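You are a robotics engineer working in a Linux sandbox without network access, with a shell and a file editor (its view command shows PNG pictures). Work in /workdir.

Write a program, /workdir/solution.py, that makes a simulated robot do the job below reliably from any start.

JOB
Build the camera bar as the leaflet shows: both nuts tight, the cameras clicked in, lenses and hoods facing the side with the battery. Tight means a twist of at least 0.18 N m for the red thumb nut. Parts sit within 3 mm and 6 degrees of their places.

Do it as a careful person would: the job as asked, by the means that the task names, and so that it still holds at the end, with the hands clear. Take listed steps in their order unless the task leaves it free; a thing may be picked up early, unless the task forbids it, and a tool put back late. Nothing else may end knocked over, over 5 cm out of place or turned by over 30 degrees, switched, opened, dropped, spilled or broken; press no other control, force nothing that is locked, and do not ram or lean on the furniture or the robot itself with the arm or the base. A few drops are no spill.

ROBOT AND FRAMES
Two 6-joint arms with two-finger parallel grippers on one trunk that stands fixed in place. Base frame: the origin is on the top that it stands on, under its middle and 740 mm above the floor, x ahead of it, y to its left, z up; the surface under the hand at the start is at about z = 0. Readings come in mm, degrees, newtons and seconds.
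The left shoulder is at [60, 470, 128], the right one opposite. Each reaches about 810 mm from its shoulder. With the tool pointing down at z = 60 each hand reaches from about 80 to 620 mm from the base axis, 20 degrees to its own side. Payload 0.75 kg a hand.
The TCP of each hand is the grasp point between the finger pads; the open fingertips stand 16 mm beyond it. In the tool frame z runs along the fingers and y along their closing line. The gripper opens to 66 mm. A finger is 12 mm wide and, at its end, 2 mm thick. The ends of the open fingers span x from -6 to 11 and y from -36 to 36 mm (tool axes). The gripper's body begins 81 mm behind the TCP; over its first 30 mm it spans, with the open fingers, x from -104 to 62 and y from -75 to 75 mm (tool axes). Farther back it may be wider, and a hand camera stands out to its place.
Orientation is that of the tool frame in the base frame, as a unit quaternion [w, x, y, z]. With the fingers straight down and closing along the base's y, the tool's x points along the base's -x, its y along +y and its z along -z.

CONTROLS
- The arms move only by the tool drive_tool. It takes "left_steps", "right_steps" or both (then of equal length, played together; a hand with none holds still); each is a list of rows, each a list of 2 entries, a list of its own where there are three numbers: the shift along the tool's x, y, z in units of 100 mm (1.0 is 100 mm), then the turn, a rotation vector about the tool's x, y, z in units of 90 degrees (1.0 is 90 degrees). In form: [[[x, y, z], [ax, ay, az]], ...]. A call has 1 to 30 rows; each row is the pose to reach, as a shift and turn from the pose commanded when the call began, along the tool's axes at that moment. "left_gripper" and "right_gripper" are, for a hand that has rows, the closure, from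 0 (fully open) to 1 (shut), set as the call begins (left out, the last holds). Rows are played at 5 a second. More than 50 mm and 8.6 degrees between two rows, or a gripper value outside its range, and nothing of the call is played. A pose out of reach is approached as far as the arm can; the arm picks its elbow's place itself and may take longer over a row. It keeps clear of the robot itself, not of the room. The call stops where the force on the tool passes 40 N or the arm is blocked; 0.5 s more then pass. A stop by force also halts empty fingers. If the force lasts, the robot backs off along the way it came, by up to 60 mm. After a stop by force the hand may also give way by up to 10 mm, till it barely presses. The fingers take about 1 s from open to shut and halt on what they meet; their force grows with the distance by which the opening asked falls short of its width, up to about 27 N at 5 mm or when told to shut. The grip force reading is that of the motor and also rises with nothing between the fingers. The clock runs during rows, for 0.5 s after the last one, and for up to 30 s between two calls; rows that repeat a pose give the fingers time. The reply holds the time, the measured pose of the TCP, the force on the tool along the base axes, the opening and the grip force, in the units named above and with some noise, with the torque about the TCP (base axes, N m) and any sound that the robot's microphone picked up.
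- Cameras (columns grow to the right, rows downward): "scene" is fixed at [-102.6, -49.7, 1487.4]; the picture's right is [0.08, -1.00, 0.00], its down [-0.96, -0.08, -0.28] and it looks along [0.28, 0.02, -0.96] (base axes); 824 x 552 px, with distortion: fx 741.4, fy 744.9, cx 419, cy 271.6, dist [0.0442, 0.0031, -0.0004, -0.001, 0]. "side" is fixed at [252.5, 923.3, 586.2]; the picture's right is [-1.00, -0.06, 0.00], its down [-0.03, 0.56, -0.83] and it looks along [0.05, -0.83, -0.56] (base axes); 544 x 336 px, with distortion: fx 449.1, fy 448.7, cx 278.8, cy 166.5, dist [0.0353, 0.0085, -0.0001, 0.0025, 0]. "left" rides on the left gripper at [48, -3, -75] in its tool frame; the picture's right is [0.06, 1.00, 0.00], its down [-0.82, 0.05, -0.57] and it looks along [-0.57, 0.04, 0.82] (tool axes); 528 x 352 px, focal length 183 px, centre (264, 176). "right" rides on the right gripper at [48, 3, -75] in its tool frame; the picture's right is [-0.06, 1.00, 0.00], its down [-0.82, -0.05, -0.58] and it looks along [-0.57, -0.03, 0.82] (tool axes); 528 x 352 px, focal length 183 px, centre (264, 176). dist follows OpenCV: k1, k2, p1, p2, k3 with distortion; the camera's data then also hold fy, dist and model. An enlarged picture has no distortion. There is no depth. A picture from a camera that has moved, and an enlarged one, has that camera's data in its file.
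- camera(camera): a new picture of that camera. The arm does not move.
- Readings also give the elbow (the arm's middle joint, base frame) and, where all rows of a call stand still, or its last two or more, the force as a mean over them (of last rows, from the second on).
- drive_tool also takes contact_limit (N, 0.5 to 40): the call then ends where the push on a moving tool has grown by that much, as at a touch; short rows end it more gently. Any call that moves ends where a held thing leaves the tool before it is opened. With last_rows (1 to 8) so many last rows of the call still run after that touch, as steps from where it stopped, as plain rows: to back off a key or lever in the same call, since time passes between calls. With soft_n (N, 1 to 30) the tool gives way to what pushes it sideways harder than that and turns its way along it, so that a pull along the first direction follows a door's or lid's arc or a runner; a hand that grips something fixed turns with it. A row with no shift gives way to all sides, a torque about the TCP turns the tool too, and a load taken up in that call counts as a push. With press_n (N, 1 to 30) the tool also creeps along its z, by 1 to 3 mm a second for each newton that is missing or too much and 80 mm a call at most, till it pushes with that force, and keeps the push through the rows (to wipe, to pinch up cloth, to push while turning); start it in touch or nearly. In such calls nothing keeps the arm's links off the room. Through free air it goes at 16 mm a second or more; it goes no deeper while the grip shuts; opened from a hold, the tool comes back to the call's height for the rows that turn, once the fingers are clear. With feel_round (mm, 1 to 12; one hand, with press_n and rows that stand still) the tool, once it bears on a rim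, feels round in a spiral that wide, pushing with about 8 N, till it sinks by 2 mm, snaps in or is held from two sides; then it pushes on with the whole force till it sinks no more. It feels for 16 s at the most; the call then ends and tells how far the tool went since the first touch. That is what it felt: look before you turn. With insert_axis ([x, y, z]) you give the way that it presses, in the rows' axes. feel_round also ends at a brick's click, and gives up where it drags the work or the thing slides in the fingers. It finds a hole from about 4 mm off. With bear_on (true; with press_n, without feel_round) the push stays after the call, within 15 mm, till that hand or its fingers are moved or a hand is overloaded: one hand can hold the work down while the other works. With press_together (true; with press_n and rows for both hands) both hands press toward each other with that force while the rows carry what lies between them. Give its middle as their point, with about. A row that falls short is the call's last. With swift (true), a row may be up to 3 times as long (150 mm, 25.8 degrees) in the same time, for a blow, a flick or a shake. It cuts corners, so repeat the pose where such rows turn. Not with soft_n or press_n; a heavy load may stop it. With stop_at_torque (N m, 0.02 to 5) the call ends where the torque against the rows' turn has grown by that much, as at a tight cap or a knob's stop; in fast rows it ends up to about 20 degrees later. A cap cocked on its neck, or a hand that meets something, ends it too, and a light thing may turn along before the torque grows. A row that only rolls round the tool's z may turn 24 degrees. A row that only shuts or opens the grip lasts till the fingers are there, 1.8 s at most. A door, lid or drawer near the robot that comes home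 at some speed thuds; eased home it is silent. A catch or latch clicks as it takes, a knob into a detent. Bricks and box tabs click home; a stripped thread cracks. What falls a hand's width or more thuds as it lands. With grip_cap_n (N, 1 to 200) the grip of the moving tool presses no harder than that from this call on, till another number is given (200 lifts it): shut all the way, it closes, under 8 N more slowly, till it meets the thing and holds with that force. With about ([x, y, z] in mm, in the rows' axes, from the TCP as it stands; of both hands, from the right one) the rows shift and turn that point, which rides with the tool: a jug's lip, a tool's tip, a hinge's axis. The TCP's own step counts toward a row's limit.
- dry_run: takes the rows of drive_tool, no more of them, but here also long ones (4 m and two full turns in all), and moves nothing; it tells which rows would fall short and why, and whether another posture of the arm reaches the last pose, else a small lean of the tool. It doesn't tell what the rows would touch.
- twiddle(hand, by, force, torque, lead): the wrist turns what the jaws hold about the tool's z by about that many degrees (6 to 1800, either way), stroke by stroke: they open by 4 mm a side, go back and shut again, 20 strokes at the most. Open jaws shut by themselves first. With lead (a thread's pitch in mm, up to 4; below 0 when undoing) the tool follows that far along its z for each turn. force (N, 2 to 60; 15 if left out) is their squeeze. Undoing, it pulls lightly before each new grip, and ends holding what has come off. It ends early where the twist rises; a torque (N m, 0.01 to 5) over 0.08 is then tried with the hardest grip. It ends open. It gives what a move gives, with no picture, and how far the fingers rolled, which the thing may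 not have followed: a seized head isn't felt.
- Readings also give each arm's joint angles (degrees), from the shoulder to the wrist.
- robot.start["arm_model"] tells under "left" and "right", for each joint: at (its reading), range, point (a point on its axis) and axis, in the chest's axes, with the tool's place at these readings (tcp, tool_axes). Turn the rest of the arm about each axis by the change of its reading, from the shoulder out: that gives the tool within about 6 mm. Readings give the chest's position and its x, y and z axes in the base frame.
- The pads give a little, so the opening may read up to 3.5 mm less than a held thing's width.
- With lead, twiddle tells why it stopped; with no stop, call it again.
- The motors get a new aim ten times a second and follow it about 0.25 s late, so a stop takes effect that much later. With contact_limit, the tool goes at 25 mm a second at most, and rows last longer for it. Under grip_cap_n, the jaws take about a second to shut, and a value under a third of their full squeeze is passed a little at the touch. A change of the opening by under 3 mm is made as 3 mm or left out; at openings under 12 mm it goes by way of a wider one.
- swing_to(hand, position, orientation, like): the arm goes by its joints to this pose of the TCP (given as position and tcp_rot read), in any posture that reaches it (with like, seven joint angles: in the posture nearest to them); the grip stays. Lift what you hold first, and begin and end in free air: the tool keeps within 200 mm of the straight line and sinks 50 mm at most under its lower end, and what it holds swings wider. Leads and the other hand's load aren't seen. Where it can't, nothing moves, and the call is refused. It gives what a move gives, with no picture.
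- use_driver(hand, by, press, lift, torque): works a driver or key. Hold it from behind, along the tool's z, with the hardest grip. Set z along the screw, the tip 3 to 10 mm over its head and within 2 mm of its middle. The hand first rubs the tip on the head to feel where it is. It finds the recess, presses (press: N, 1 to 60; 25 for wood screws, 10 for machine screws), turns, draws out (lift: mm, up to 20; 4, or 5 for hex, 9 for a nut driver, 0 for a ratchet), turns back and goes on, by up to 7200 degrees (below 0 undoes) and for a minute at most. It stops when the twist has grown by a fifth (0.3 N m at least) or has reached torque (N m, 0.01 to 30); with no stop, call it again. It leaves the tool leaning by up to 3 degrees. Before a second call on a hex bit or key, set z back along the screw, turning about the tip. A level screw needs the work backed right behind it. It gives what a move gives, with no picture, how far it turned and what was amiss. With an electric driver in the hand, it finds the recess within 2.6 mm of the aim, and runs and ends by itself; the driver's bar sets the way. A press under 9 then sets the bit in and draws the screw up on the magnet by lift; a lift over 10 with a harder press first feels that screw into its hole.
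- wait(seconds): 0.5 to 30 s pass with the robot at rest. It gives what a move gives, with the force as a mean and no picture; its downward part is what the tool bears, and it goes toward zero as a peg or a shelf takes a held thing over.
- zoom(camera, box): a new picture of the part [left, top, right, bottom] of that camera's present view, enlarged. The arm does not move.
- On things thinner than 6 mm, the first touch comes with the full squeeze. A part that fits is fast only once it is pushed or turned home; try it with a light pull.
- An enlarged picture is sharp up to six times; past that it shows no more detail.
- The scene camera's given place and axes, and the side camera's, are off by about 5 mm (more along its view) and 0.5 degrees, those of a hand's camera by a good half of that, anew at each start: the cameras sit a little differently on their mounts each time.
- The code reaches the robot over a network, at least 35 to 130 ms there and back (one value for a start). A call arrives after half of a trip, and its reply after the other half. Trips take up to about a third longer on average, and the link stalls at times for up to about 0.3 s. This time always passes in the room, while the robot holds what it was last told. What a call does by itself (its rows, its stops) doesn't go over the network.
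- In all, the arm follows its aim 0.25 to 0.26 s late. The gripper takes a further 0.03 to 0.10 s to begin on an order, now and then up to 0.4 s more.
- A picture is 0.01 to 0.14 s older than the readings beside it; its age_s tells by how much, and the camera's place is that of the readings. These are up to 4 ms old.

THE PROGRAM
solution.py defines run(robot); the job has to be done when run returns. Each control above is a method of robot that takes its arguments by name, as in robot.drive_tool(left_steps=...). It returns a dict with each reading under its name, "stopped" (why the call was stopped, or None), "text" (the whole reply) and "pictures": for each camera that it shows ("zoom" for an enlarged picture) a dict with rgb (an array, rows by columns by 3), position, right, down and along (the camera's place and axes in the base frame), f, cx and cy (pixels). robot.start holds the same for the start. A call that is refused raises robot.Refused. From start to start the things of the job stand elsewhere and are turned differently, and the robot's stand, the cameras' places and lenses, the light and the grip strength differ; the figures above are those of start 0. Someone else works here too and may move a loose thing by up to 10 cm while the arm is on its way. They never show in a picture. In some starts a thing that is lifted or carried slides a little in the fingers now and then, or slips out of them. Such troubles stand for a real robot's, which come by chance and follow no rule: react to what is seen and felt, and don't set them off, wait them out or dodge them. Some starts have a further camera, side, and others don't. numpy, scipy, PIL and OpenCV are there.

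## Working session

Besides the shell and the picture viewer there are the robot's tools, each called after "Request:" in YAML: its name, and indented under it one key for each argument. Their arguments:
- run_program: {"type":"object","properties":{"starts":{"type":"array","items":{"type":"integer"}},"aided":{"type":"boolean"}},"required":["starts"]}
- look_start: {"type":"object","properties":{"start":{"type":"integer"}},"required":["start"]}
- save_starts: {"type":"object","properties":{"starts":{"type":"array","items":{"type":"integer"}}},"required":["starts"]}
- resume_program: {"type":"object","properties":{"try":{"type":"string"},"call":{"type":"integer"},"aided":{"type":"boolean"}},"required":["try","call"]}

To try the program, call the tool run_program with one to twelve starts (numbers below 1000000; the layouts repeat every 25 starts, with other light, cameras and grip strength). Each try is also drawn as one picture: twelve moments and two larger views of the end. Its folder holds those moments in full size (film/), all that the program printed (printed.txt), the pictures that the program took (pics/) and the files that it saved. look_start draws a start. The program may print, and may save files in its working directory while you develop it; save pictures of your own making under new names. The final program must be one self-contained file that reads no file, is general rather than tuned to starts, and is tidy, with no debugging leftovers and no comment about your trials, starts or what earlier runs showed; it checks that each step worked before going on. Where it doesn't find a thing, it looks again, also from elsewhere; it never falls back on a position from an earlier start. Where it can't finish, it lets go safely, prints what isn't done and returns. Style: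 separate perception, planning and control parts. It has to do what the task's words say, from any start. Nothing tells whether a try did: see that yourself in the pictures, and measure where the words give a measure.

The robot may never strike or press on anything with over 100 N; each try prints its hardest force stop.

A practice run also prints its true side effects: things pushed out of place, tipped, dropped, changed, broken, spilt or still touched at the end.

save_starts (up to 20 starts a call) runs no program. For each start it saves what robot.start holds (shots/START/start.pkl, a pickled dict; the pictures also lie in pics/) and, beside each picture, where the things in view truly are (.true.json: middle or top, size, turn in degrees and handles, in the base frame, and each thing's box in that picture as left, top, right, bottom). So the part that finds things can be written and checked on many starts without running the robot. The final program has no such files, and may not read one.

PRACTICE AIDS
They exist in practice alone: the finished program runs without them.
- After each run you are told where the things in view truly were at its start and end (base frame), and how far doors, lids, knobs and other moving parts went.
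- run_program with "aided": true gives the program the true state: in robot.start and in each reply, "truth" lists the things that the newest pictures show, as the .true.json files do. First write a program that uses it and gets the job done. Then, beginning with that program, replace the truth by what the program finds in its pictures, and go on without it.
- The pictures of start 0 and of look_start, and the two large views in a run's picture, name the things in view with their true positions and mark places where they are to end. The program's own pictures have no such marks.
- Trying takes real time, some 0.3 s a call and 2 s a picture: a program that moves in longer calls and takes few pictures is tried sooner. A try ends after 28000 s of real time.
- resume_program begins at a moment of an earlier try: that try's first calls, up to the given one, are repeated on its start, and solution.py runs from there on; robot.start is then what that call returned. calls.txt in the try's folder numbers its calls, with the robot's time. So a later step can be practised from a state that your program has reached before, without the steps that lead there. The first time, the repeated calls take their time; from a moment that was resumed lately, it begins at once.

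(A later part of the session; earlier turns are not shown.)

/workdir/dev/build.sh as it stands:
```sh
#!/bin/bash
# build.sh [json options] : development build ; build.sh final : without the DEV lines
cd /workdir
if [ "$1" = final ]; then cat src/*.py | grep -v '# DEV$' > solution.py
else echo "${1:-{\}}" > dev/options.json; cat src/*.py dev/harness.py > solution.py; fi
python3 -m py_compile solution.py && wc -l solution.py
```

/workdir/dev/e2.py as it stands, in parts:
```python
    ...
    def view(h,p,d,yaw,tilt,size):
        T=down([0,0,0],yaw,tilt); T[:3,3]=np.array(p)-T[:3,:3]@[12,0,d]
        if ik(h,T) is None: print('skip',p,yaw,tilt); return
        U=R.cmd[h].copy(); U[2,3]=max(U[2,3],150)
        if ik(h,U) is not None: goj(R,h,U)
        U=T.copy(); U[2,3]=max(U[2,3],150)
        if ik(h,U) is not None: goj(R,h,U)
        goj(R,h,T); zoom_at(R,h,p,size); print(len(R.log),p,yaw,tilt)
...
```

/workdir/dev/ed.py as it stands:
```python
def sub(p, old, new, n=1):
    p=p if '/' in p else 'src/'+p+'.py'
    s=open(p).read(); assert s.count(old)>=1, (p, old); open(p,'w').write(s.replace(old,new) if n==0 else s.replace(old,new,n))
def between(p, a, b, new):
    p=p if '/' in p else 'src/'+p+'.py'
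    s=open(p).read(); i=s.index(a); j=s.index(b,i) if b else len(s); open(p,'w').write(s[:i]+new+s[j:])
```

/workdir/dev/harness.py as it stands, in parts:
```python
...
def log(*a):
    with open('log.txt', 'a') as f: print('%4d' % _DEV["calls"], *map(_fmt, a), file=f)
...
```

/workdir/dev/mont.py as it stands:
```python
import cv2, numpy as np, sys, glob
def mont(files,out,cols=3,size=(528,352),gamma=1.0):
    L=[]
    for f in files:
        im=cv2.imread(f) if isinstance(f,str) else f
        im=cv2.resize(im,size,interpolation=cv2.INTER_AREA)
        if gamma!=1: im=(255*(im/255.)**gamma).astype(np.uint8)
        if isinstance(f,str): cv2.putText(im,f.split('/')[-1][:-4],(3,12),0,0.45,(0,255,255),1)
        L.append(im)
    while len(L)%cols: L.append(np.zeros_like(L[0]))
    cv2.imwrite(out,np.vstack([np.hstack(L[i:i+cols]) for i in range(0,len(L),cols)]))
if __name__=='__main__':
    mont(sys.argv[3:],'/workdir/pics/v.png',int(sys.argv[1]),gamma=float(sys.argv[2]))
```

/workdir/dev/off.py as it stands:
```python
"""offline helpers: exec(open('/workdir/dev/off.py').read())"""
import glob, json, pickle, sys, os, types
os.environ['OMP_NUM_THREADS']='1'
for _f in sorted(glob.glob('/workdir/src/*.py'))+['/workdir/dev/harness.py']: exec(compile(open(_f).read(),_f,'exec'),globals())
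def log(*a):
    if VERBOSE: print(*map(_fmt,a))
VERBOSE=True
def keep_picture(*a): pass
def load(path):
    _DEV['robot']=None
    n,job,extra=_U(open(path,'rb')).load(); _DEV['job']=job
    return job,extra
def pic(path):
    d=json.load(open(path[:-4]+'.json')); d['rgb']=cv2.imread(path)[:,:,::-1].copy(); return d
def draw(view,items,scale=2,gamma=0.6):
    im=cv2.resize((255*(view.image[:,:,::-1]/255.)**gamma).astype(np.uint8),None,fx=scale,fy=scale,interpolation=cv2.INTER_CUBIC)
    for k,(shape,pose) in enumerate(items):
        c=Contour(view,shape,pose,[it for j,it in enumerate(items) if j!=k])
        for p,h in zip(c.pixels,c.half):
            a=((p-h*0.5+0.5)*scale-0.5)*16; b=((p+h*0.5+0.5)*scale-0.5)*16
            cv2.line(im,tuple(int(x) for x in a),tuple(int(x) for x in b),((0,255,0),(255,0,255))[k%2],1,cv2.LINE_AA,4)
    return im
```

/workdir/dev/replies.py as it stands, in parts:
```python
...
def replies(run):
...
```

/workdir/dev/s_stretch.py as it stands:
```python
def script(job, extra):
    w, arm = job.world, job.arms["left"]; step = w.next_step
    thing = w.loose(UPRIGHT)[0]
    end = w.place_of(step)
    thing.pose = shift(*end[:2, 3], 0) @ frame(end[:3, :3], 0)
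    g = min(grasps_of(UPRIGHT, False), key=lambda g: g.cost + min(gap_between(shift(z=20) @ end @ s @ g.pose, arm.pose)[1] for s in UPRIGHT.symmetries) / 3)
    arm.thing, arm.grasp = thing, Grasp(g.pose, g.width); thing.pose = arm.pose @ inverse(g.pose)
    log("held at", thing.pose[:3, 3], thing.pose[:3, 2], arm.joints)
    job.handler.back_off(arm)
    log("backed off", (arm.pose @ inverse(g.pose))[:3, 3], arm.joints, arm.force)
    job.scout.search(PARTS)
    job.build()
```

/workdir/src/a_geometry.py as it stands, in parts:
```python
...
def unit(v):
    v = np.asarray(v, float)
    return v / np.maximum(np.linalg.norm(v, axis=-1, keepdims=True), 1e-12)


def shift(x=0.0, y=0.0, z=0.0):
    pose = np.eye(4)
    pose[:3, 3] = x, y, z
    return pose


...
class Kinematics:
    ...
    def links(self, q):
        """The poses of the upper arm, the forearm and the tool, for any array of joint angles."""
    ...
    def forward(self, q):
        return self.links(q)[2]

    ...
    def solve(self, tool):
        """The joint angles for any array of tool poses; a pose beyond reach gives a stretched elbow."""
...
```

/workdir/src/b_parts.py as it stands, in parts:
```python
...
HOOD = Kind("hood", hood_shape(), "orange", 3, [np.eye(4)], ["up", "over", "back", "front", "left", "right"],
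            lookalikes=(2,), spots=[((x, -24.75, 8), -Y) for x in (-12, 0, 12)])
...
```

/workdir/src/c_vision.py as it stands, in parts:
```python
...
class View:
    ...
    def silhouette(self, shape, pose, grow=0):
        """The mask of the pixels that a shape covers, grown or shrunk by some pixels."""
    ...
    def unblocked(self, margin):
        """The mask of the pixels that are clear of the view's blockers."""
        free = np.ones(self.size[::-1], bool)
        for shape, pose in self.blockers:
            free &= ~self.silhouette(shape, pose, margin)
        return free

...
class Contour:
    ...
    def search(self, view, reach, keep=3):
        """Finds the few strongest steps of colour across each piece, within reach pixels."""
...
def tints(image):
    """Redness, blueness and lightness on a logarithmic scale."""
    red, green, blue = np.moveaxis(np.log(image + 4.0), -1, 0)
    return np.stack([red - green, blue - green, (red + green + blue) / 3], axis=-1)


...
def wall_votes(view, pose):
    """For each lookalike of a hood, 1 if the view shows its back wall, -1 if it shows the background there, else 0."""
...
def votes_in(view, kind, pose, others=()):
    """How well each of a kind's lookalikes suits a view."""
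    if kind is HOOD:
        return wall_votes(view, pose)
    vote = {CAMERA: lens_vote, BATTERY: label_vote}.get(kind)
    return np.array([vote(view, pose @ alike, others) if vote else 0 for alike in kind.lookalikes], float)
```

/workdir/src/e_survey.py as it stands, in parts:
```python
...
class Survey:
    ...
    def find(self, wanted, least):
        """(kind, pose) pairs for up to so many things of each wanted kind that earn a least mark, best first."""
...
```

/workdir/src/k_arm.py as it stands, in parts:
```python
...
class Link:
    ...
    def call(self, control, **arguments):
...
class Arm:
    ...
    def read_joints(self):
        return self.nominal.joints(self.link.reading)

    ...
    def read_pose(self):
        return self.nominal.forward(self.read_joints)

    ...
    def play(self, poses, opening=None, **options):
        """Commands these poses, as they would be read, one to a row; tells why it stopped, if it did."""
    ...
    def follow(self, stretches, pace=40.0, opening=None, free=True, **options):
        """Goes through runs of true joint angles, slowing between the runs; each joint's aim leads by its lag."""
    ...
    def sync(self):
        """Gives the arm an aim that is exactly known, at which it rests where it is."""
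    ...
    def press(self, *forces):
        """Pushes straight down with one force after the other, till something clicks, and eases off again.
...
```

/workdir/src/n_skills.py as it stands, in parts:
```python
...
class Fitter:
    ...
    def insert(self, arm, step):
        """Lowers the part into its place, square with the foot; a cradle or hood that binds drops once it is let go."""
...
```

```bash
cd /workdir && cut -c1-220 runs/048_start22/log.txt | head -30; python3 - <<'EOF'
import re
s=open('runs/048_start22/replies.txt').read()
for m in re.finditer(r'^(\d+) (\w+) .*\n\s+(time.*)$', s, re.M):
    t=m.group(3); g=lambda k: re.search(k+r': (\[[^\]]*\])',t).group(1)
    print(m.group(1), m.group(2), g('left_position'), g('left_joint angles'), g('left_wrist_force'), t[t.find('chest axes')+80:][:150])
EOF
```

```text
 192 held at [364.79 16.54 60.71] [-0.01 -0.01 1] [-56.56 43.13 38.96 0.9 97.62 -57.77]
 196 backed off [368.64 -110.5 84.94] [-57.07 61.38 2.79 -11.44 96.21 29.48] [2.1 -5 0.9]
 198   travel left [-8 -5 35 0 30 0] 2
 199 NOT DONE the left arm has not arrived Traceback (most recent call last):
  File "solution.py", line 3212, in run
    if _OPT.get("script"): exec(open(_OPT["script"]).read(), globals()); script(job, extra)
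                                                                         ~~~~~~^^^^^^^^^^^^
  File "<string>", line 11, in script
  File "solution.py", line 2338, in search
    self.clear_view()
    ~~~~~~~~~~~~~~~^^
  File "solution.py", line 2331, in clear_view
    self.mover.park(arm)
    ~~~~~~~~~~~~~~~^^^^^
  File "solution.py", line 2248, in park
    if np.abs(arm.joints - self.PARKED[arm.hand]).max() > 9 and not self.travel(arm, self.PARKED[arm.hand]):
                                                                    ~~~~~~~~~~~^^^^^^^^^^^^^^^^^^^^^^^^^^^^
  File "solution.py", line 2244, in travel
    raise Mishap(f"the {arm.hand} arm has not arrived")
<run_path>.Mishap: the left arm has not arrived

 202   travel left [-55 -2 112 0 71 35] 2
 203     ! drive_tool stopped in row 29 (left hand): the arm was blocked; the commanded pose is now the measured one []
193 drive_tool [368.8, -101.0, 105.4] [58.3, 62.8, 0.0, 11.9, 10.8, 86.2, -31.0] [1.9, -3.8, 1.4] 
194 swing_to [369.1, -101.4, 99.5] [58.3, 63.7, 0.0, 11.4, 10.7, 86.2, -31.1] [1.4, -3.0, -2.1] 
195 drive_tool [369.2, -100.2, 120.4] [58.3, 66.8, 0.0, 1.2, 10.4, 91.0, -28.8] [-2.0, 4.2, -3.4] 
196 drive_tool [368.9, -84.3, 167.0] [57.6, 61.4, 0.0, 2.7, 10.5, 94.5, -29.4] [2.1, -5.0, 0.9] 
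197 swing_to [369.8, -85.6, 149.5] [57.6, 61.5, 0.0, 5.9, 10.5, 92.9, -29.4] [0.5, 0.0, -3.9] 
198 drive_tool [373.3, -89.1, 156.1] [57.6, 63.0, 0.0, 1.9, 10.2, 93.0, -28.3] [2.6, -3.2, -0.8] 
199 drive_tool [399.7, 417.8, 806.8] [9.6, 9.9, 0.0, 1.7, -2.1, 48.5, 0.3] [1.6, -0.8, -1.2] 
200 drive_tool [399.0, 418.0, 807.3] [9.6, 9.9, 0.0, 1.6, -2.1, 48.5, 0.3] [2.2, -0.2, -1.5] 
201 swing_to [398.5, 419.0, 808.0] [9.6, 9.9, 0.0, 1.5, -2.3, 48.4, 0.4] [2.1, 0.6, -5.4] 
202 drive_tool [380.9, 420.2, 821.4] [9.7, 8.7, 0.0, 1.7, -1.9, 46.0, 0.2] [2.1, -0.2, 1.8] 
203 drive_tool [389.3, 69.1, 225.4] [50.9, 53.8, 0.0, 2.1, -1.0, 126.1, -33.7] [-3.4, 5.4, -5.6] 1 | stopped in row 29 (left hand): the arm was blocked; the commanded pose is now the measured one
```

```bash
cd /workdir && cat > dev/s_stretch2.py <<'EOF'
def script(job, extra):
    arm = job.arms["left"]
    job.link.call("wait", seconds=0.5)
    def swing(q):
        aim = arm.nominal.forward(q)
        quaternion = np.roll(Rotation.from_matrix(aim[:3, :3]).as_quat(), 1)
        try:
            r = arm.link.call("swing_to", hand=arm.hand, position=aim[:3, 3].tolist(), orientation=quaternion.tolist(), like=np.insert(q * arm.nominal.senses, 2, 0.0).tolist())
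            arm.aim, arm.synced = aim, True
        except Mishap as m: log("refused", m)
        log("swing", q, arm.read_joints, arm.read_pose[:3, 3])
    def bend():
        q = arm.read_joints + arm.lag.mean(axis=0); b = 34 - q[2]
        swing(q + (0, -0.5 * b - 3, b, 0, 3 - 0.5 * b, 0))
    log("start", arm.read_joints, arm.read_pose[:3, 3])
    bend()
    for k in range(3):
        # stretch it, higher up, and fold it the wrong way
        q = np.array([-40., 35 - 18 * k, 30, 0, 80, 0]); arm.follow([q], 30)
        p = arm.aim; out = unit(arm.nominal.links(arm.read_joints)[1][:3, 0])
        arm.play([shift(*out * d) @ p for d in (3, 6, 9, 12, 12, 12)]); log("straight", arm.read_joints)
        arm.synced = False; arm.sync(); log("synced", arm.read_joints)
        arm.follow([arm.joints + (0, -14, 19, 0, -4, 0)], 8, free=False); log("folded", arm.read_joints, arm.read_pose[:3, 3])
        bend()
EOF
dev/build.sh '{"stop":"rail","resume":"/workdir/runs/047_start22/state/192.pkl","script":"/workdir/dev/s_stretch2.py","pictures":true}'; python3 - <<'EOF'
import pickle
s=pickle.load(open('/workdir/shots/0/start.pkl','rb')); print(s['arm_model']['left']['range'])
EOF
```

```text
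3224 solution.py
[[-175.0, 175.0], [-104.0, 70.0], [0.0, 0.0], [2.0, 178.0], [-175.0, 175.0], [-105.0, 126.0], [-175.0, 175.0]]
```

Request:
resume_program:
  try: "047_start22"
  call: 209

```text
start 22: the program ran to its end; ended at 354 s after 17 calls; force stops 0; side effects: cb post0 is still touched; picture: runs/049_start22/film.png
truly, at the start (base frame, mm): camera bar foot middle [335.0, -40.0, 20.0], turned -90.0 degrees; upright middle [348.0, 388.0, 67.0], turned -92.0 degrees; upright middle [346.0, 323.0, 67.0], turned -92.0 degrees; camera rail middle [416.0, 285.0, 15.0], turned -92.0 degrees; camera cradle middle [566.0, -468.0, 10.0], turned 174.0 degrees; sun hood middle [189.0, -124.0, 14.0], turned -169.0 degrees; camera cradle middle [271.0, -324.0, 14.0], turned -10.0 degrees; sun hood middle [374.0, -312.0, 18.0], turned 27.0 degrees; camera cradle middle [352.0, -425.0, 14.0], turned -159.0 degrees; sun hood middle [224.0, -560.0, 14.0], turned -112.0 degrees; bar battery middle [77.0, 113.0, 32.0], turned 113.0 degrees; green recorder middle [231.0, 364.0, 18.0], turned -178.0 degrees; red thumb nut middle [329.0, 265.0, 12.0], turned -178.0 degrees; red thumb nut middle [256.0, 281.0, 12.0], turned 98.0 degrees; bar camera middle [186.0, -320.0, 14.0], turned -85.0 degrees; bar camera middle [463.0, 14.0, 14.0], turned -122.0 degrees
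truly, at the end (base frame, mm): camera bar foot middle [335.0, -40.0, 20.0], turned -90.0 degrees; upright middle [278.0, 293.0, 663.0], turned 141.0 degrees; upright middle [371.0, 16.0, 77.0], turned -180.0 degrees; camera rail middle [416.0, 285.0, 15.0], turned -92.0 degrees; camera cradle middle [566.0, -468.0, 10.0], turned 174.0 degrees; sun hood middle [189.0, -124.0, 14.0], turned -169.0 degrees; camera cradle middle [271.0, -324.0, 14.0], turned -10.0 degrees; sun hood middle [374.0, -312.0, 18.0], turned 27.0 degrees; camera cradle middle [352.0, -425.0, 14.0], turned -159.0 degrees; sun hood middle [432.0, -381.0, 18.0], turned 30.0 degrees; bar battery middle [77.0, 113.0, 32.0], turned 113.0 degrees; green recorder middle [231.0, 364.0, 18.0], turned -178.0 degrees; red thumb nut middle [329.0, 265.0, 12.0], turned -178.0 degrees; red thumb nut middle [256.0, 281.0, 12.0], turned 98.0 degrees; bar camera middle [186.0, -320.0, 14.0], turned -85.0 degrees; bar camera middle [176.0, 39.0, 14.0], turned -150.0 degrees
```

```bash
cd /workdir && cut -c1-220 runs/049_start22/log.txt | head -30
```

```text
 193 start [-58.3 62.88 11.86 -10.8 86.15 30.98] [368.8 -100.95 105.41]
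 194 swing [-58.3 47.07 34 -10.77 77.93 30.95] [-58.22 50.93 33.19 -10.73 78.77 30.99] [359.38 -82.42 114.13]
 196 straight [-40.47 38.73 18.21 0.98 83.49 -0.14]
 197 synced [-40.48 39.27 17.67 1.08 84.08 -0.19]
 198 folded [-40.6 25.2 37.27 1.19 79.87 -0.22] [495.15 102.37 354.67]
 199 swing [-40.6 22.1 34 1.22 84.4 -0.24] [-40.57 24.62 35.59 1.08 83.59 -0.22] [485.82 110.32 363.87]
 201 straight [-40.52 20.97 17.18 0.98 84.29 -0.13]
 202 synced [-40.59 22.72 12.9 1.03 86.59 -0.11]
 203 folded [-40.54 7.99 32.68 1.03 82.58 -0.04] [414.28 171.69 534.89]
 204 swing [-40.53 2.64 34 1.03 84.84 -0.05] [-40.62 4.71 34.08 0.99 84.67 0.02] [395.06 187.13 545.86]
 206 straight [-40.3 3.39 15.89 0.88 85 -0.02]
 207 synced [-40.4 4.5 13.01 0.98 86.71 -0.01]
 208 folded [-40.69 -10.35 31.59 1.21 82.95 -0.19] [295.42 273.06 664.52]
 209 swing [-40.7 -16.08 34 1.21 84.65 -0.2] [-40.91 -14.6 33.69 1.37 84.89 -0.23] [270.05 294.25 668.6]
```

```bash
cd /workdir && cat > /tmp/e.py <<'EOF'
exec(open('dev/ed.py').read())
between('k_arm', '''    def sync(self):''', '''    def press(self''', '''    def swing(self, aim):
        """Goes by the joints to an aim, which is exactly known from then on, if the robot will."""
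        quaternion = np.roll(Rotation.from_matrix(aim[:3, :3]).as_quat(), 1)
        posture = np.insert(self.nominal.solve(aim) * self.nominal.senses, 2, 0.0)
        with contextlib.suppress(Mishap):
            reply = self.link.call("swing_to", hand=self.hand, position=aim[:3, 3].tolist(),
                                   orientation=quaternion.tolist(), like=posture.tolist())
            self.aim, self.synced = self.read_pose if reply["stopped"] else aim, not reply["stopped"]

    def sync(self):
        """Gives the arm an aim that is exactly known, at which it rests where it is."""
        if not self.synced:
            self.aim = self.resting_aim
            self.swing(self.aim)

    def unstretch(self):
        """Bends and lifts an arm that is all but straight; rows could fold its elbow the wrong way."""
        bend = 32 - self.read_joints[2]
        if bend > 13:
            self.swing(self.nominal.forward(self.read_joints + (0, -bend / 2 - 5, bend, 0, 3.5 - bend / 2, 0)))

''')
EOF
python3 /tmp/e.py; sed -i 's/^    w, arm = job.world, job.arms\["left"\]; step = w.next_step/    w, arm = job.world, job.arms["left"]; step = w.next_step; job.link.call("wait", seconds=0.5)/' dev/s_stretch.py
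dev/build.sh '{"stop":"rail","resume":"/workdir/runs/047_start22/state/192.pkl","script":"/workdir/dev/s_stretch.py","pictures":true}'
```

```text
3225 solution.py
```

Request:
resume_program:
  try: "047_start22"
  call: 209

```text
start 22: the program ran to its end; ended at 415 s after 61 calls; force stops 0; side effects: none; picture: runs/050_start22/film.png
truly, at the start (base frame, mm): camera bar foot middle [335.0, -40.0, 20.0], turned -90.0 degrees; upright middle [348.0, 388.0, 67.0], turned -92.0 degrees; upright middle [346.0, 323.0, 67.0], turned -92.0 degrees; camera rail middle [416.0, 285.0, 15.0], turned -92.0 degrees; camera cradle middle [566.0, -468.0, 10.0], turned 174.0 degrees; sun hood middle [189.0, -124.0, 14.0], turned -169.0 degrees; camera cradle middle [271.0, -324.0, 14.0], turned -10.0 degrees; sun hood middle [374.0, -312.0, 18.0], turned 27.0 degrees; camera cradle middle [352.0, -425.0, 14.0], turned -159.0 degrees; sun hood middle [224.0, -560.0, 14.0], turned -112.0 degrees; bar battery middle [77.0, 113.0, 32.0], turned 113.0 degrees; green recorder middle [231.0, 364.0, 18.0], turned -178.0 degrees; red thumb nut middle [329.0, 265.0, 12.0], turned -178.0 degrees; red thumb nut middle [256.0, 281.0, 12.0], turned 98.0 degrees; bar camera middle [186.0, -320.0, 14.0], turned -85.0 degrees; bar camera middle [463.0, 14.0, 14.0], turned -122.0 degrees
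truly, at the end (base frame, mm): camera bar foot middle [335.0, -40.0, 20.0], turned -90.0 degrees; upright middle [371.0, -96.0, 77.0], turned -90.0 degrees; upright middle [371.0, 16.0, 77.0], turned -180.0 degrees; camera rail middle [416.0, 285.0, 15.0], turned -92.0 degrees; camera cradle middle [566.0, -468.0, 10.0], turned 174.0 degrees; sun hood middle [189.0, -124.0, 14.0], turned -169.0 degrees; camera cradle middle [271.0, -324.0, 14.0], turned -10.0 degrees; sun hood middle [374.0, -312.0, 18.0], turned 27.0 degrees; camera cradle middle [352.0, -425.0, 14.0], turned -159.0 degrees; sun hood middle [432.0, -381.0, 18.0], turned 30.0 degrees; bar battery middle [77.0, 113.0, 32.0], turned 113.0 degrees; green recorder middle [231.0, 364.0, 18.0], turned -178.0 degrees; red thumb nut middle [329.0, 265.0, 12.0], turned -178.0 degrees; red thumb nut middle [256.0, 281.0, 12.0], turned 98.0 degrees; bar camera middle [186.0, -320.0, 14.0], turned -85.0 degrees; bar camera middle [176.0, 39.0, 14.0], turned -150.0 degrees
```

```bash
cd /workdir && grep -vE "review|neighbour|settle" runs/050_start22/log.txt | cut -c1-160 | head -50
```

```text
 193 held at [366.05 -95.6 17.67] [0.02 -0.02 1] [-57.78 62.82 11.95 -11.74 87.92 31.1]
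 196 backed off [355.27 -58.69 61.1] [-56.9 49.42 29.18 -11.45 87.18 30.92] [0.7 -1.9 -4.6]
 196   travel left [-8 -5 35 0 30 0] 2
 207 == checkpoint upright sim 338 s, real 24 s, cpu 2 s
 207   plan upright [427.07 417.58 802.54] left cost 3.4 relay tilt -/21 end [210 -40 0] w 20
 207   plan upright [427.07 417.58 802.54] left cost 3.4 relay tilt -/21 end [210 -40 0] w 20
 207   travel left [-71 22 83 -9 54 23] 2
 211   slid? 0.40 0.80 76.03 [1.29 -9.35 20.7 -8.6 -1.14 0.73]
 211   held 0.80 76.03 [-16.27 1.34 -15.85 -1.38 -8.59 -0.25]
 215   drawn back 2 [-0.09 0.41 2.32 0.07 0.07 -0.06]
 217   inspect upright 0.83 80.24 [-0.42 0.45 -0.58 0.12 0.06 -0.21]
 217   plan upright [210.39 -40.91 62.42] right cost 0.0 last tilt 0/0 end [367 -95 14] w 20
 217   travel left [-8 -5 35 0 30 0] 3
 220   travel right [70 19 75 0 86 -19] 2
 224   inspect upright 0.78 72.23 [0.41 1.25 -1.08 -0.01 0.17 -0.45]
 224   plan upright [210.99 -39.65 61.92] right cost 0.1 last tilt 0/0 end [367 -95 14] w 20
 227   inspect upright 0.79 73.54 [-0.45 0.23 -1 -0.02 0.17 0.53]
 230   grip 19.20 20.00 [-0.16 -0.94 -0.77 -0.44 0.07 0.01]
 233   held 0.80 66.00 [1.08 -0.2 -0.6 0.72 -0.17 0.25]
 233   travel right [51 25 72 -0 82 140] 3
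 236 == checkpoint over upright sim 393 s, real 86 s, cpu 6 s
 238   held 0.81 55.25 [0.32 -0.07 -0.1 0.04 0.34 -0.02]
 238   build 0.82 224.70 [-0.27 0.52 0.35 0.39 -0.09 0.07]
 238   line up 1.76 0.35
 246   landed [0 0] [0.14 -0.27 -3.39] [7 7 0.3]
 249   held 0.84 56.94 [-0.09 0.45 0.2 -0.34 0.09 -0.35]
 249   build 0.82 216.95 [0.22 -0.01 -0.42 -0.09 0.19 0]
 249   down [0.28 0.06 -0.88 0.46 -0.99 0.07] [3.1 3 13.6]
 251   drawn back 1 [-0.54 1.62 -0.25 0.15 0.29 0.18]
 253   build 0.82 251.89 [-0.1 0.13 0.51 0.05 -0.13 -0.01]
 253   seat 0.81 72.42 [1.38 0.08 -0.85 -0.22 -1 -0.09]
 253 == checkpoint rail sim 415 s, real 116 s, cpu 8 s
```

```bash
cd /workdir && export OMP_NUM_THREADS=1; dev/build.sh '{"pictures":true}'; (python3 dev/plansim.py 0 14 > /tmp/ps_a.txt 2>&1 &) ; (python3 dev/plansim.py 14 28 > /tmp/ps_b.txt 2>&1 &); awk '$1>=958 && $1<=1030' runs/047_start23/log.txt | grep -vE "review|neighbour|settle|absent" | cut -c1-150 | head -70; ls runs/047_start23/dbg | awk -F_ '$1>=958 && $1<=1020' | tr '\n' ' '
```

```text
3225 solution.py
 958   drawn back 0 [0.41 0.33 -2.52 -0.28 0.13 -0.01]
 960   build 0.75 369.86 [-0.03 0 -0.04 -0.05 0.04 -0.06]
 960   refine rail 9 0.74 232.26 [0.02 -0 -0.02 0.02 -0.06 -0.04]
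 960   refine foot 1 0.78 122.42 [0.03 0.02 0.02 -0.03 -0.01 0.1]
 960   seat 0.73 149.20 [0.22 1.37 3.2 -1.2 0.69 0.56]
 960 == checkpoint hood sim 1736 s, real 1760 s, cpu 167 s
 960   plan hood [191.24 -261.05 13.77] right cost 0.9 last tilt 15/15 end [338 29 173] w 58.8
 960   plan hood [412.55 -401.26 18.19] right cost 0.9 last tilt 15/15 end [338 29 173] w 58.8
 960   travel right [46 -7 124 11 74 -138] 3
 964   inspect hood 0.80 161.83 [-0.2 -0.37 0.14 -0.08 -0.13 0.11]
 964    wall 1 6578 0.38 0.25
 964   plan hood [191.01 -261.4 13.64] right cost 2.5 last tilt 15/15 end [338 29 173] w 58.8
 964   travel right [75 -21 137 -17 61 83] 2
 968   inspect hood 0.70 162.75 [0.05 0.54 0.78 -0.09 -0.06 0.12]
 968    wall 1 6499 0.40 0.38
 968   plan hood [191.04 -260.85 14.28] right cost 1.1 last tilt 15/15 end [338 29 173] w 58.8
 971   inspect hood 0.66 167.92 [0.21 -0.12 0.72 -0.18 -0.18 -0.08]
 971    wall 1 7933 0.41 0.37
 971 MISHAP the hood is not as it was 
 973   travel right [8 -5 35 0 30 0] 3
 984 == checkpoint hood sim 1764 s, real 1792 s, cpu 170 s
 984   plan hood [191.21 -260.92 14.22] right cost 1.1 last tilt 14/15 end [340 29 172] w 58.8
 984   plan hood [412.55 -401.26 18.19] right cost 1.1 last tilt 15/15 end [340 29 172] w 58.8
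 984   travel right [46 -7 124 11 73 -138] 2
 989   inspect hood 0.79 161.52 [-0.07 -0.58 0.14 -0.09 -0.1 -0.05]
 989    wall 1 6775 0.35 0.25
 989   plan hood [191.11 -261.48 13.64] right cost 1.2 last tilt 14/15 end [340 29 172] w 58.8
 992   inspect hood 0.69 169.74 [-0.25 -0.11 0.19 -0.04 -0.08 0.07]
 992    wall 1 8493 0.29 0.25
 992 MISHAP the hood is not as it was 
 994   travel right [8 -5 35 0 30 0] 2
1006 == checkpoint hood sim 1788 s, real 1821 s, cpu 172 s
1006   plan hood [190.84 -261.58 13.69] right cost 2.2 last tilt 15/15 end [341 29 172] w 58.8
1006   plan hood [412.55 -401.26 18.19] right cost 1.1 last tilt 15/15 end [341 29 172] w 58.8
1006   travel right [-1 3 111 17 66 -97] 2
1010   inspect hood 0.81 165.19 [-0.1 0.26 0.39 -0.1 -0.03 0.02]
1010    wall 1 7460 0.23 0.27
1010   plan hood [412.44 -400.98 17.89] right cost 1.2 last tilt 14/15 end [341 29 172] w 58.8
1013   inspect hood 0.81 169.99 [0.19 -0.17 0.31 -0.16 0.06 0.03]
1013    wall 1 8620 0.13 0.28
1015   grip 58.10 58.80 [0.19 -0.74 0.18 0.12 -0.07 0.06]
1018   held 0.68 200.31 [-1.1 0.35 -0.34 -0.13 0.04 0.04]
1018    wall 1 15688 -0.01 0.45
1018   travel right [59 40 29 4 95 -18] 3
1020 == checkpoint over hood sim 1810 s, real 1846 s, cpu 173 s
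1022   held 0.78 184.34 [-0.1 0.01 0.06 0.05 -0.13 -0.09]
1022   build 0.70 499.13 [-1.58 -1.32 1.24 -0.75 -0.45 -0.16]
1022   refine rail 10 0.70 410.34 [-0.1 0 -0.04 -0.12 0.07 -0]
1022   refine foot 1 0.78 70.24 [0.49 1.23 0.01 0.06 0.15 0.14]
1022   refine camera 1 0.79 22.72 [0.06 -1.23 0.01 0.11 0.2 -0]
1022   line up 1.18 0.75
1024   landed [0 0] [-0.39 1.27 -12.1] [7.3 14 5.1]
1028   held 0.80 162.07 [0.09 0.05 -0.04 -0.01 0.01 0.04]
1028   build 0.75 453.37 [-0.15 0.55 -0.01 0.36 -0.13 -0]
1028   refine rail 10 0.74 364.43 [0.04 0.09 -0.04 0.11 -0.07 -0.02]
1028   refine foot 1 0.79 76.54 [-0.07 -0.13 -0 0.03 0.06 -0.02]
1028   refine camera 1 0.75 10.71 [-0.05 -0.18 0 0 0 -0]
1028   down [0.55 1.01 1.59 0.01 0.21 -0.32] [6.7 12.5 8.6]
1030   drawn back 1 [-1.1 1.42 -0.96 -0.17 0.11 0]
0960_seat.jpg 0964_see.jpg 0968_see.jpg 0971_see.jpg 0989_see.jpg 0992_see.jpg 1010_see.jpg 1013_see.jpg 1018_held.jpg 
```

```bash
cd /workdir && python3 dev/mont.py 3 1 runs/047_start23/dbg/{0964,0968,0971,0989,0992,1013}_see.jpg; awk '$1>=1030 && $1<=1075' runs/047_start23/log.txt | grep -E "inspect|wall|plan|held|shown|checkpoint" | cut -c1-150
```

```text
1032 == checkpoint hood sim 1826 s, real 1877 s, cpu 176 s
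1032   plan hood [190.84 -261.58 13.69] right cost 2.8 last tilt 30/29 end [445 6 174] w 58.8
1036   inspect hood 0.60 178.27 [-0.16 0.52 0.63 -0.01 0.19 0.05]
1036    wall 0 12908 0.45 0.36
1036   plan hood [191.44 -261.06 13.76] right cost 4.0 last tilt 29/29 end [445 6 174] w 58.8
1040   inspect hood 0.84 144.71 [0.29 0.46 0.45 -0.1 -0.14 -0.09]
1040   plan hood [191.7 -260.57 13.95] right cost 2.6 last tilt 29/29 end [445 6 174] w 58.8
1043   inspect hood 0.87 113.60 [0.03 -0.02 0.41 -0.12 -0.29 0.01]
1049   held 0.87 105.73 [-0.11 0.33 0.62 -0.05 0.49 0.23]
1052   shown 0.80 [3.38 -0.38 -2.69 -0 -0.47 -0.12]
1055   shown 0.77 [2.94 -1 -1.51 0.15 -0.41 -0.12]
1055    wall 0 873 0.50 0.52
1055   plan hood [421.77 -63.66 299.31] right cost 1.6 last tilt -/29 end [445 6 174] w 58.8
1058 == checkpoint over hood sim 1871 s, real 1929 s, cpu 183 s
1060   held 0.84 112.42 [0.11 -0.03 0.23 -0.04 0.56 -0.03]
1071   held 0.86 85.51 [-0.08 0.02 0.01 0.03 -0.2 -0.01]
1075 == checkpoint recorder sim 1890 s, real 1959 s, cpu 185 s
1075   plan recorder [293.62 194.54 17.62] left cost 3.9 relay tilt 4/4 end [150 -100 0] w 50
```

View /workdir/pics/v.png

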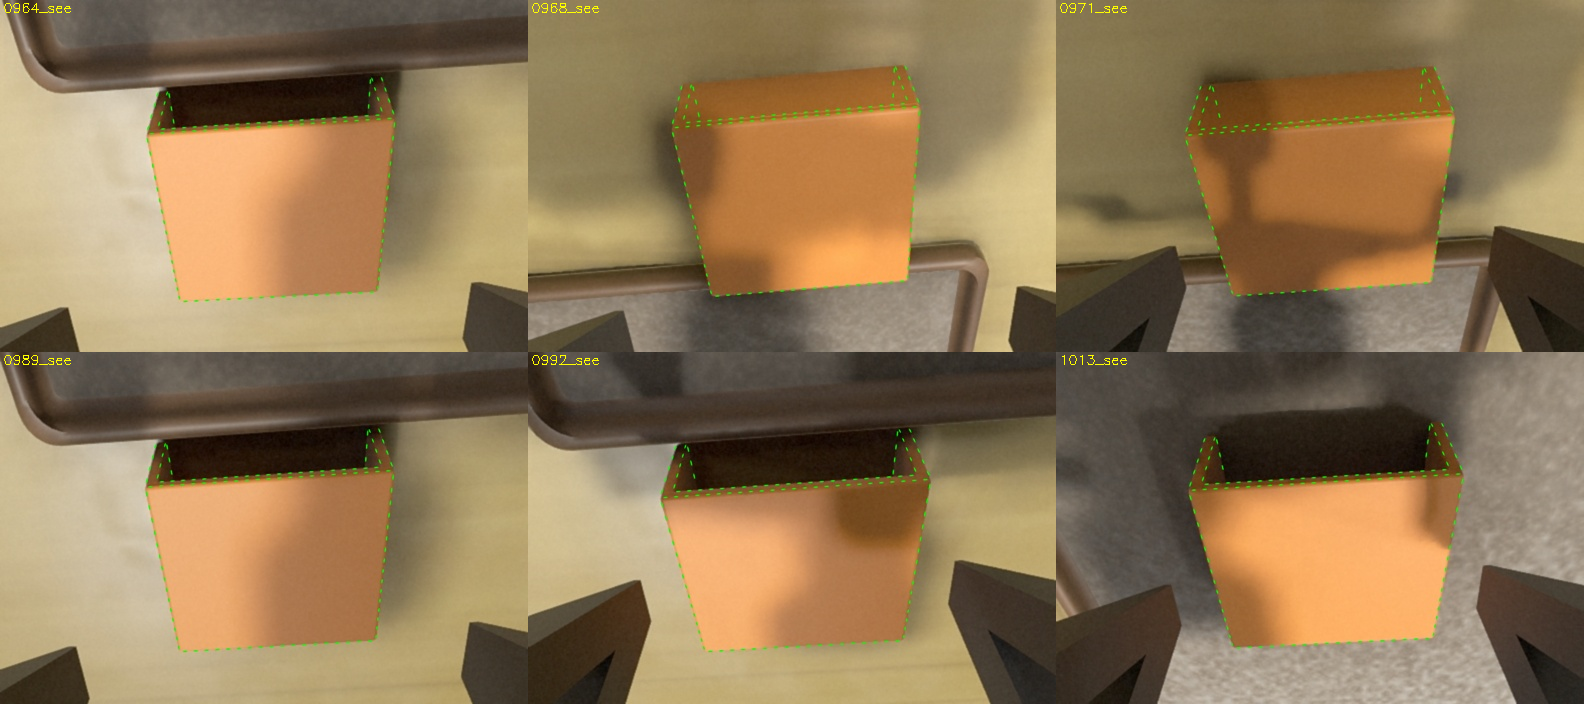

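```bash
cd /workdir && cat > /tmp/e.py <<'EOF'
exec(open('dev/ed.py').read())
between('c_vision', 'def wall_votes(view, pose):', 'def votes_in(', '''def wall_votes(view, pose):
    """For each lookalike of a hood, 1 if the view shows its back wall, -1 if it shows the background there, else 0.

    The shade inside a hood is reddish too, but far darker than a wall.
    """
    tint, free, votes = tints(cv2.GaussianBlur(view.image, (0, 0), 1.0)), view.unblocked(2), np.zeros(2)
    inner, outer = ([view.silhouette(HOOD.shape, pose @ alike, grow) for alike in HOOD.lookalikes] for grow in (-3, 3))
    for k in (0, 1):
        wall, roof = inner[k] & ~outer[1 - k] & free, inner[0] & inner[1] & free
        beside = (cv2.dilate(wall.astype(np.uint8), np.ones((41, 41))) > 0) & ~outer[0] & ~outer[1] & free
        if min(wall.sum(), roof.sum(), beside.sum()) > 400:
            own, body = (np.median(tint[part, 0]) - np.median(tint[beside, 0]) for part in (wall, roof))
            shade = np.median(tint[roof, 2]) - np.median(tint[wall, 2])
            log("   wall", k, wall.sum(), own, body, shade)  # DEV
            votes[k] = (body > 0.15) * (int(own > 0.7 * body and shade < 1.5) - int(own < 0.35 * body))
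    return votes


''')
EOF
python3 /tmp/e.py; ls -d runs/*/views | tail -20 | tr '\n' ' '; ls runs/*/views | sed 's/.*_//' | sort | uniq -c; cat dev/off.py | head -30
```

```text
runs/025_start3/views      11 held.pkl
     18 see.pkl
      2 show.pkl
"""offline helpers: exec(open('/workdir/dev/off.py').read())"""
import glob, json, pickle, sys, os, types
os.environ['OMP_NUM_THREADS']='1'
for _f in sorted(glob.glob('/workdir/src/*.py'))+['/workdir/dev/harness.py']: exec(compile(open(_f).read(),_f,'exec'),globals())
def log(*a):
    if VERBOSE: print(*map(_fmt,a))
VERBOSE=True
def keep_picture(*a): pass
def load(path):
    _DEV['robot']=None
    n,job,extra=_U(open(path,'rb')).load(); _DEV['job']=job
    return job,extra
def pic(path):
    d=json.load(open(path[:-4]+'.json')); d['rgb']=cv2.imread(path)[:,:,::-1].copy(); return d
def draw(view,items,scale=2,gamma=0.6):
    im=cv2.resize((255*(view.image[:,:,::-1]/255.)**gamma).astype(np.uint8),None,fx=scale,fy=scale,interpolation=cv2.INTER_CUBIC)
    for k,(shape,pose) in enumerate(items):
        c=Contour(view,shape,pose,[it for j,it in enumerate(items) if j!=k])
        for p,h in zip(c.pixels,c.half):
            a=((p-h*0.5+0.5)*scale-0.5)*16; b=((p+h*0.5+0.5)*scale-0.5)*16
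            cv2.line(im,tuple(int(x) for x in a),tuple(int(x) for x in b),((0,255,0),(255,0,255))[k%2],1,cv2.LINE_AA,4)
    return im
```

```bash
cd /workdir && sleep 500; cat /tmp/ps_a.txt /tmp/ps_b.txt | cut -c1-200
```

```text
0 [366. -39.] 3 aside-cam aside-cam n33/0 n33/11 cam1 rec1 bat1 40s
1 [280.  21.] -88 aside-hoo n33/0 n33/5 cam2 cam2 hoo1 hoo1 41s
2 [356. -27.] -86 n33/1 n33/0 nut1 cra1 cam1 cam1 cam1 hoo1 rec1 bat1 42s
3 [316. -76.] -172 aside-cam rai1 n33/0 nut1 n33/0 nut1 cam1 cam1 53s
4 [291. -58.] -157 aside-cra aside-hoo rai1 n33/0 nut1 n33/0 nut1 cam1 48s
5 [321. -50.] -93 n33/1 n33/0 cam1 cam1 26s
6 [289.  34.] -19 aside-hoo aside-cam n33/0 n33/0 cra1 cra1 cra1 cam1 cam1 hoo1 rec1 69s
7 [335.  10.] -90 aside-cam aside-cam n33/0 n33/0 cam1 cam1 cam1 hoo1 hoo1 36s
8 [309.  -8.] 177 n33/0 n33/0 cam1 cam1 37s
9 [243.  49.] -173 aside-hoo n33/0 n33/0 cam1 cam2 43s
10 [313. -44.] -89 n33/0 n33/0 cam1 cam1 cam2 bat1 30s
11 [333. -44.] -94 aside-rec aside-cam n33/4 n33/0 nut1 hoo1 45s
14 [348. -33.] 17 aside-hoo n33/0 n33/3 cra1 cam1 cam1 hoo1 rec1 bat1 46s
15 [330.  26.] -4 n33/0 n33/0 cra1 cam1 cam1 hoo1 rec1 bat1 37s
16 [314. -24.] 179 n33/0 nut1 n33/6 cra1 cam1 cam1 50s
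17 [268. -30.] -179 aside-hoo aside-cam n33/11 n33/3 cra1 cam1 cam1 48s
18 [292.  13.] 177 aside-hoo aside-cam n33/5 n33/0 29s
19 [280.  13.] -178 aside-hoo aside-cra n33/0 n33/0 cam1 cam1 57s
20 [276. -20.] -180 aside-hoo n33/11 n33/1 cam1 shallow camera cam1 57s
21 [342.  -1.] -109 aside-bat aside-cam n33/0 n33/0 nut1 cra1 cam1 cam1 hoo1 84s
22 [288. -54.] -179 aside-cam rai1 n33/0 nut1 n33/0 cam1 cam1 40s
23 [330.   3.] -3 n33/0 n33/0 cra1 cam1 cam1 cam1 hoo1 rec1 bat1 45s
24 [283. -27.] -180 aside-cam n33/0 n33/3 50s
```

```bash
cd /workdir && sleep 120; pgrep -f plansim; tail -qn 3 /tmp/ps_a.txt /tmp/ps_b.txt | cut -c1-160; dev/build.sh '{"pictures":true}'; cp -r src dev/src_051
```

```text
11 [333. -44.] -94 aside-rec aside-cam n33/4 n33/0 nut1 hoo1 45s
12 [335.  10.] -90 aside-cam n33/0 n33/0 cam1 cam1 cam1 42s
13 [352.  31.] -11 aside-rec n33/0 n33/0 cra1 cam1 cam1 bat1 50s
25 [240. -55.] 13 aside-hoo n33/0 n33/0 cam1 rec1 bat1 51s
26 [346.  -9.] 165 n33/0 nut1 n33/0 cam1 37s
27 [331. -39.] 179 aside-hoo aside-hoo n33/0 nut1 n33/9 cam1 cam1 41s
3228 solution.py
```

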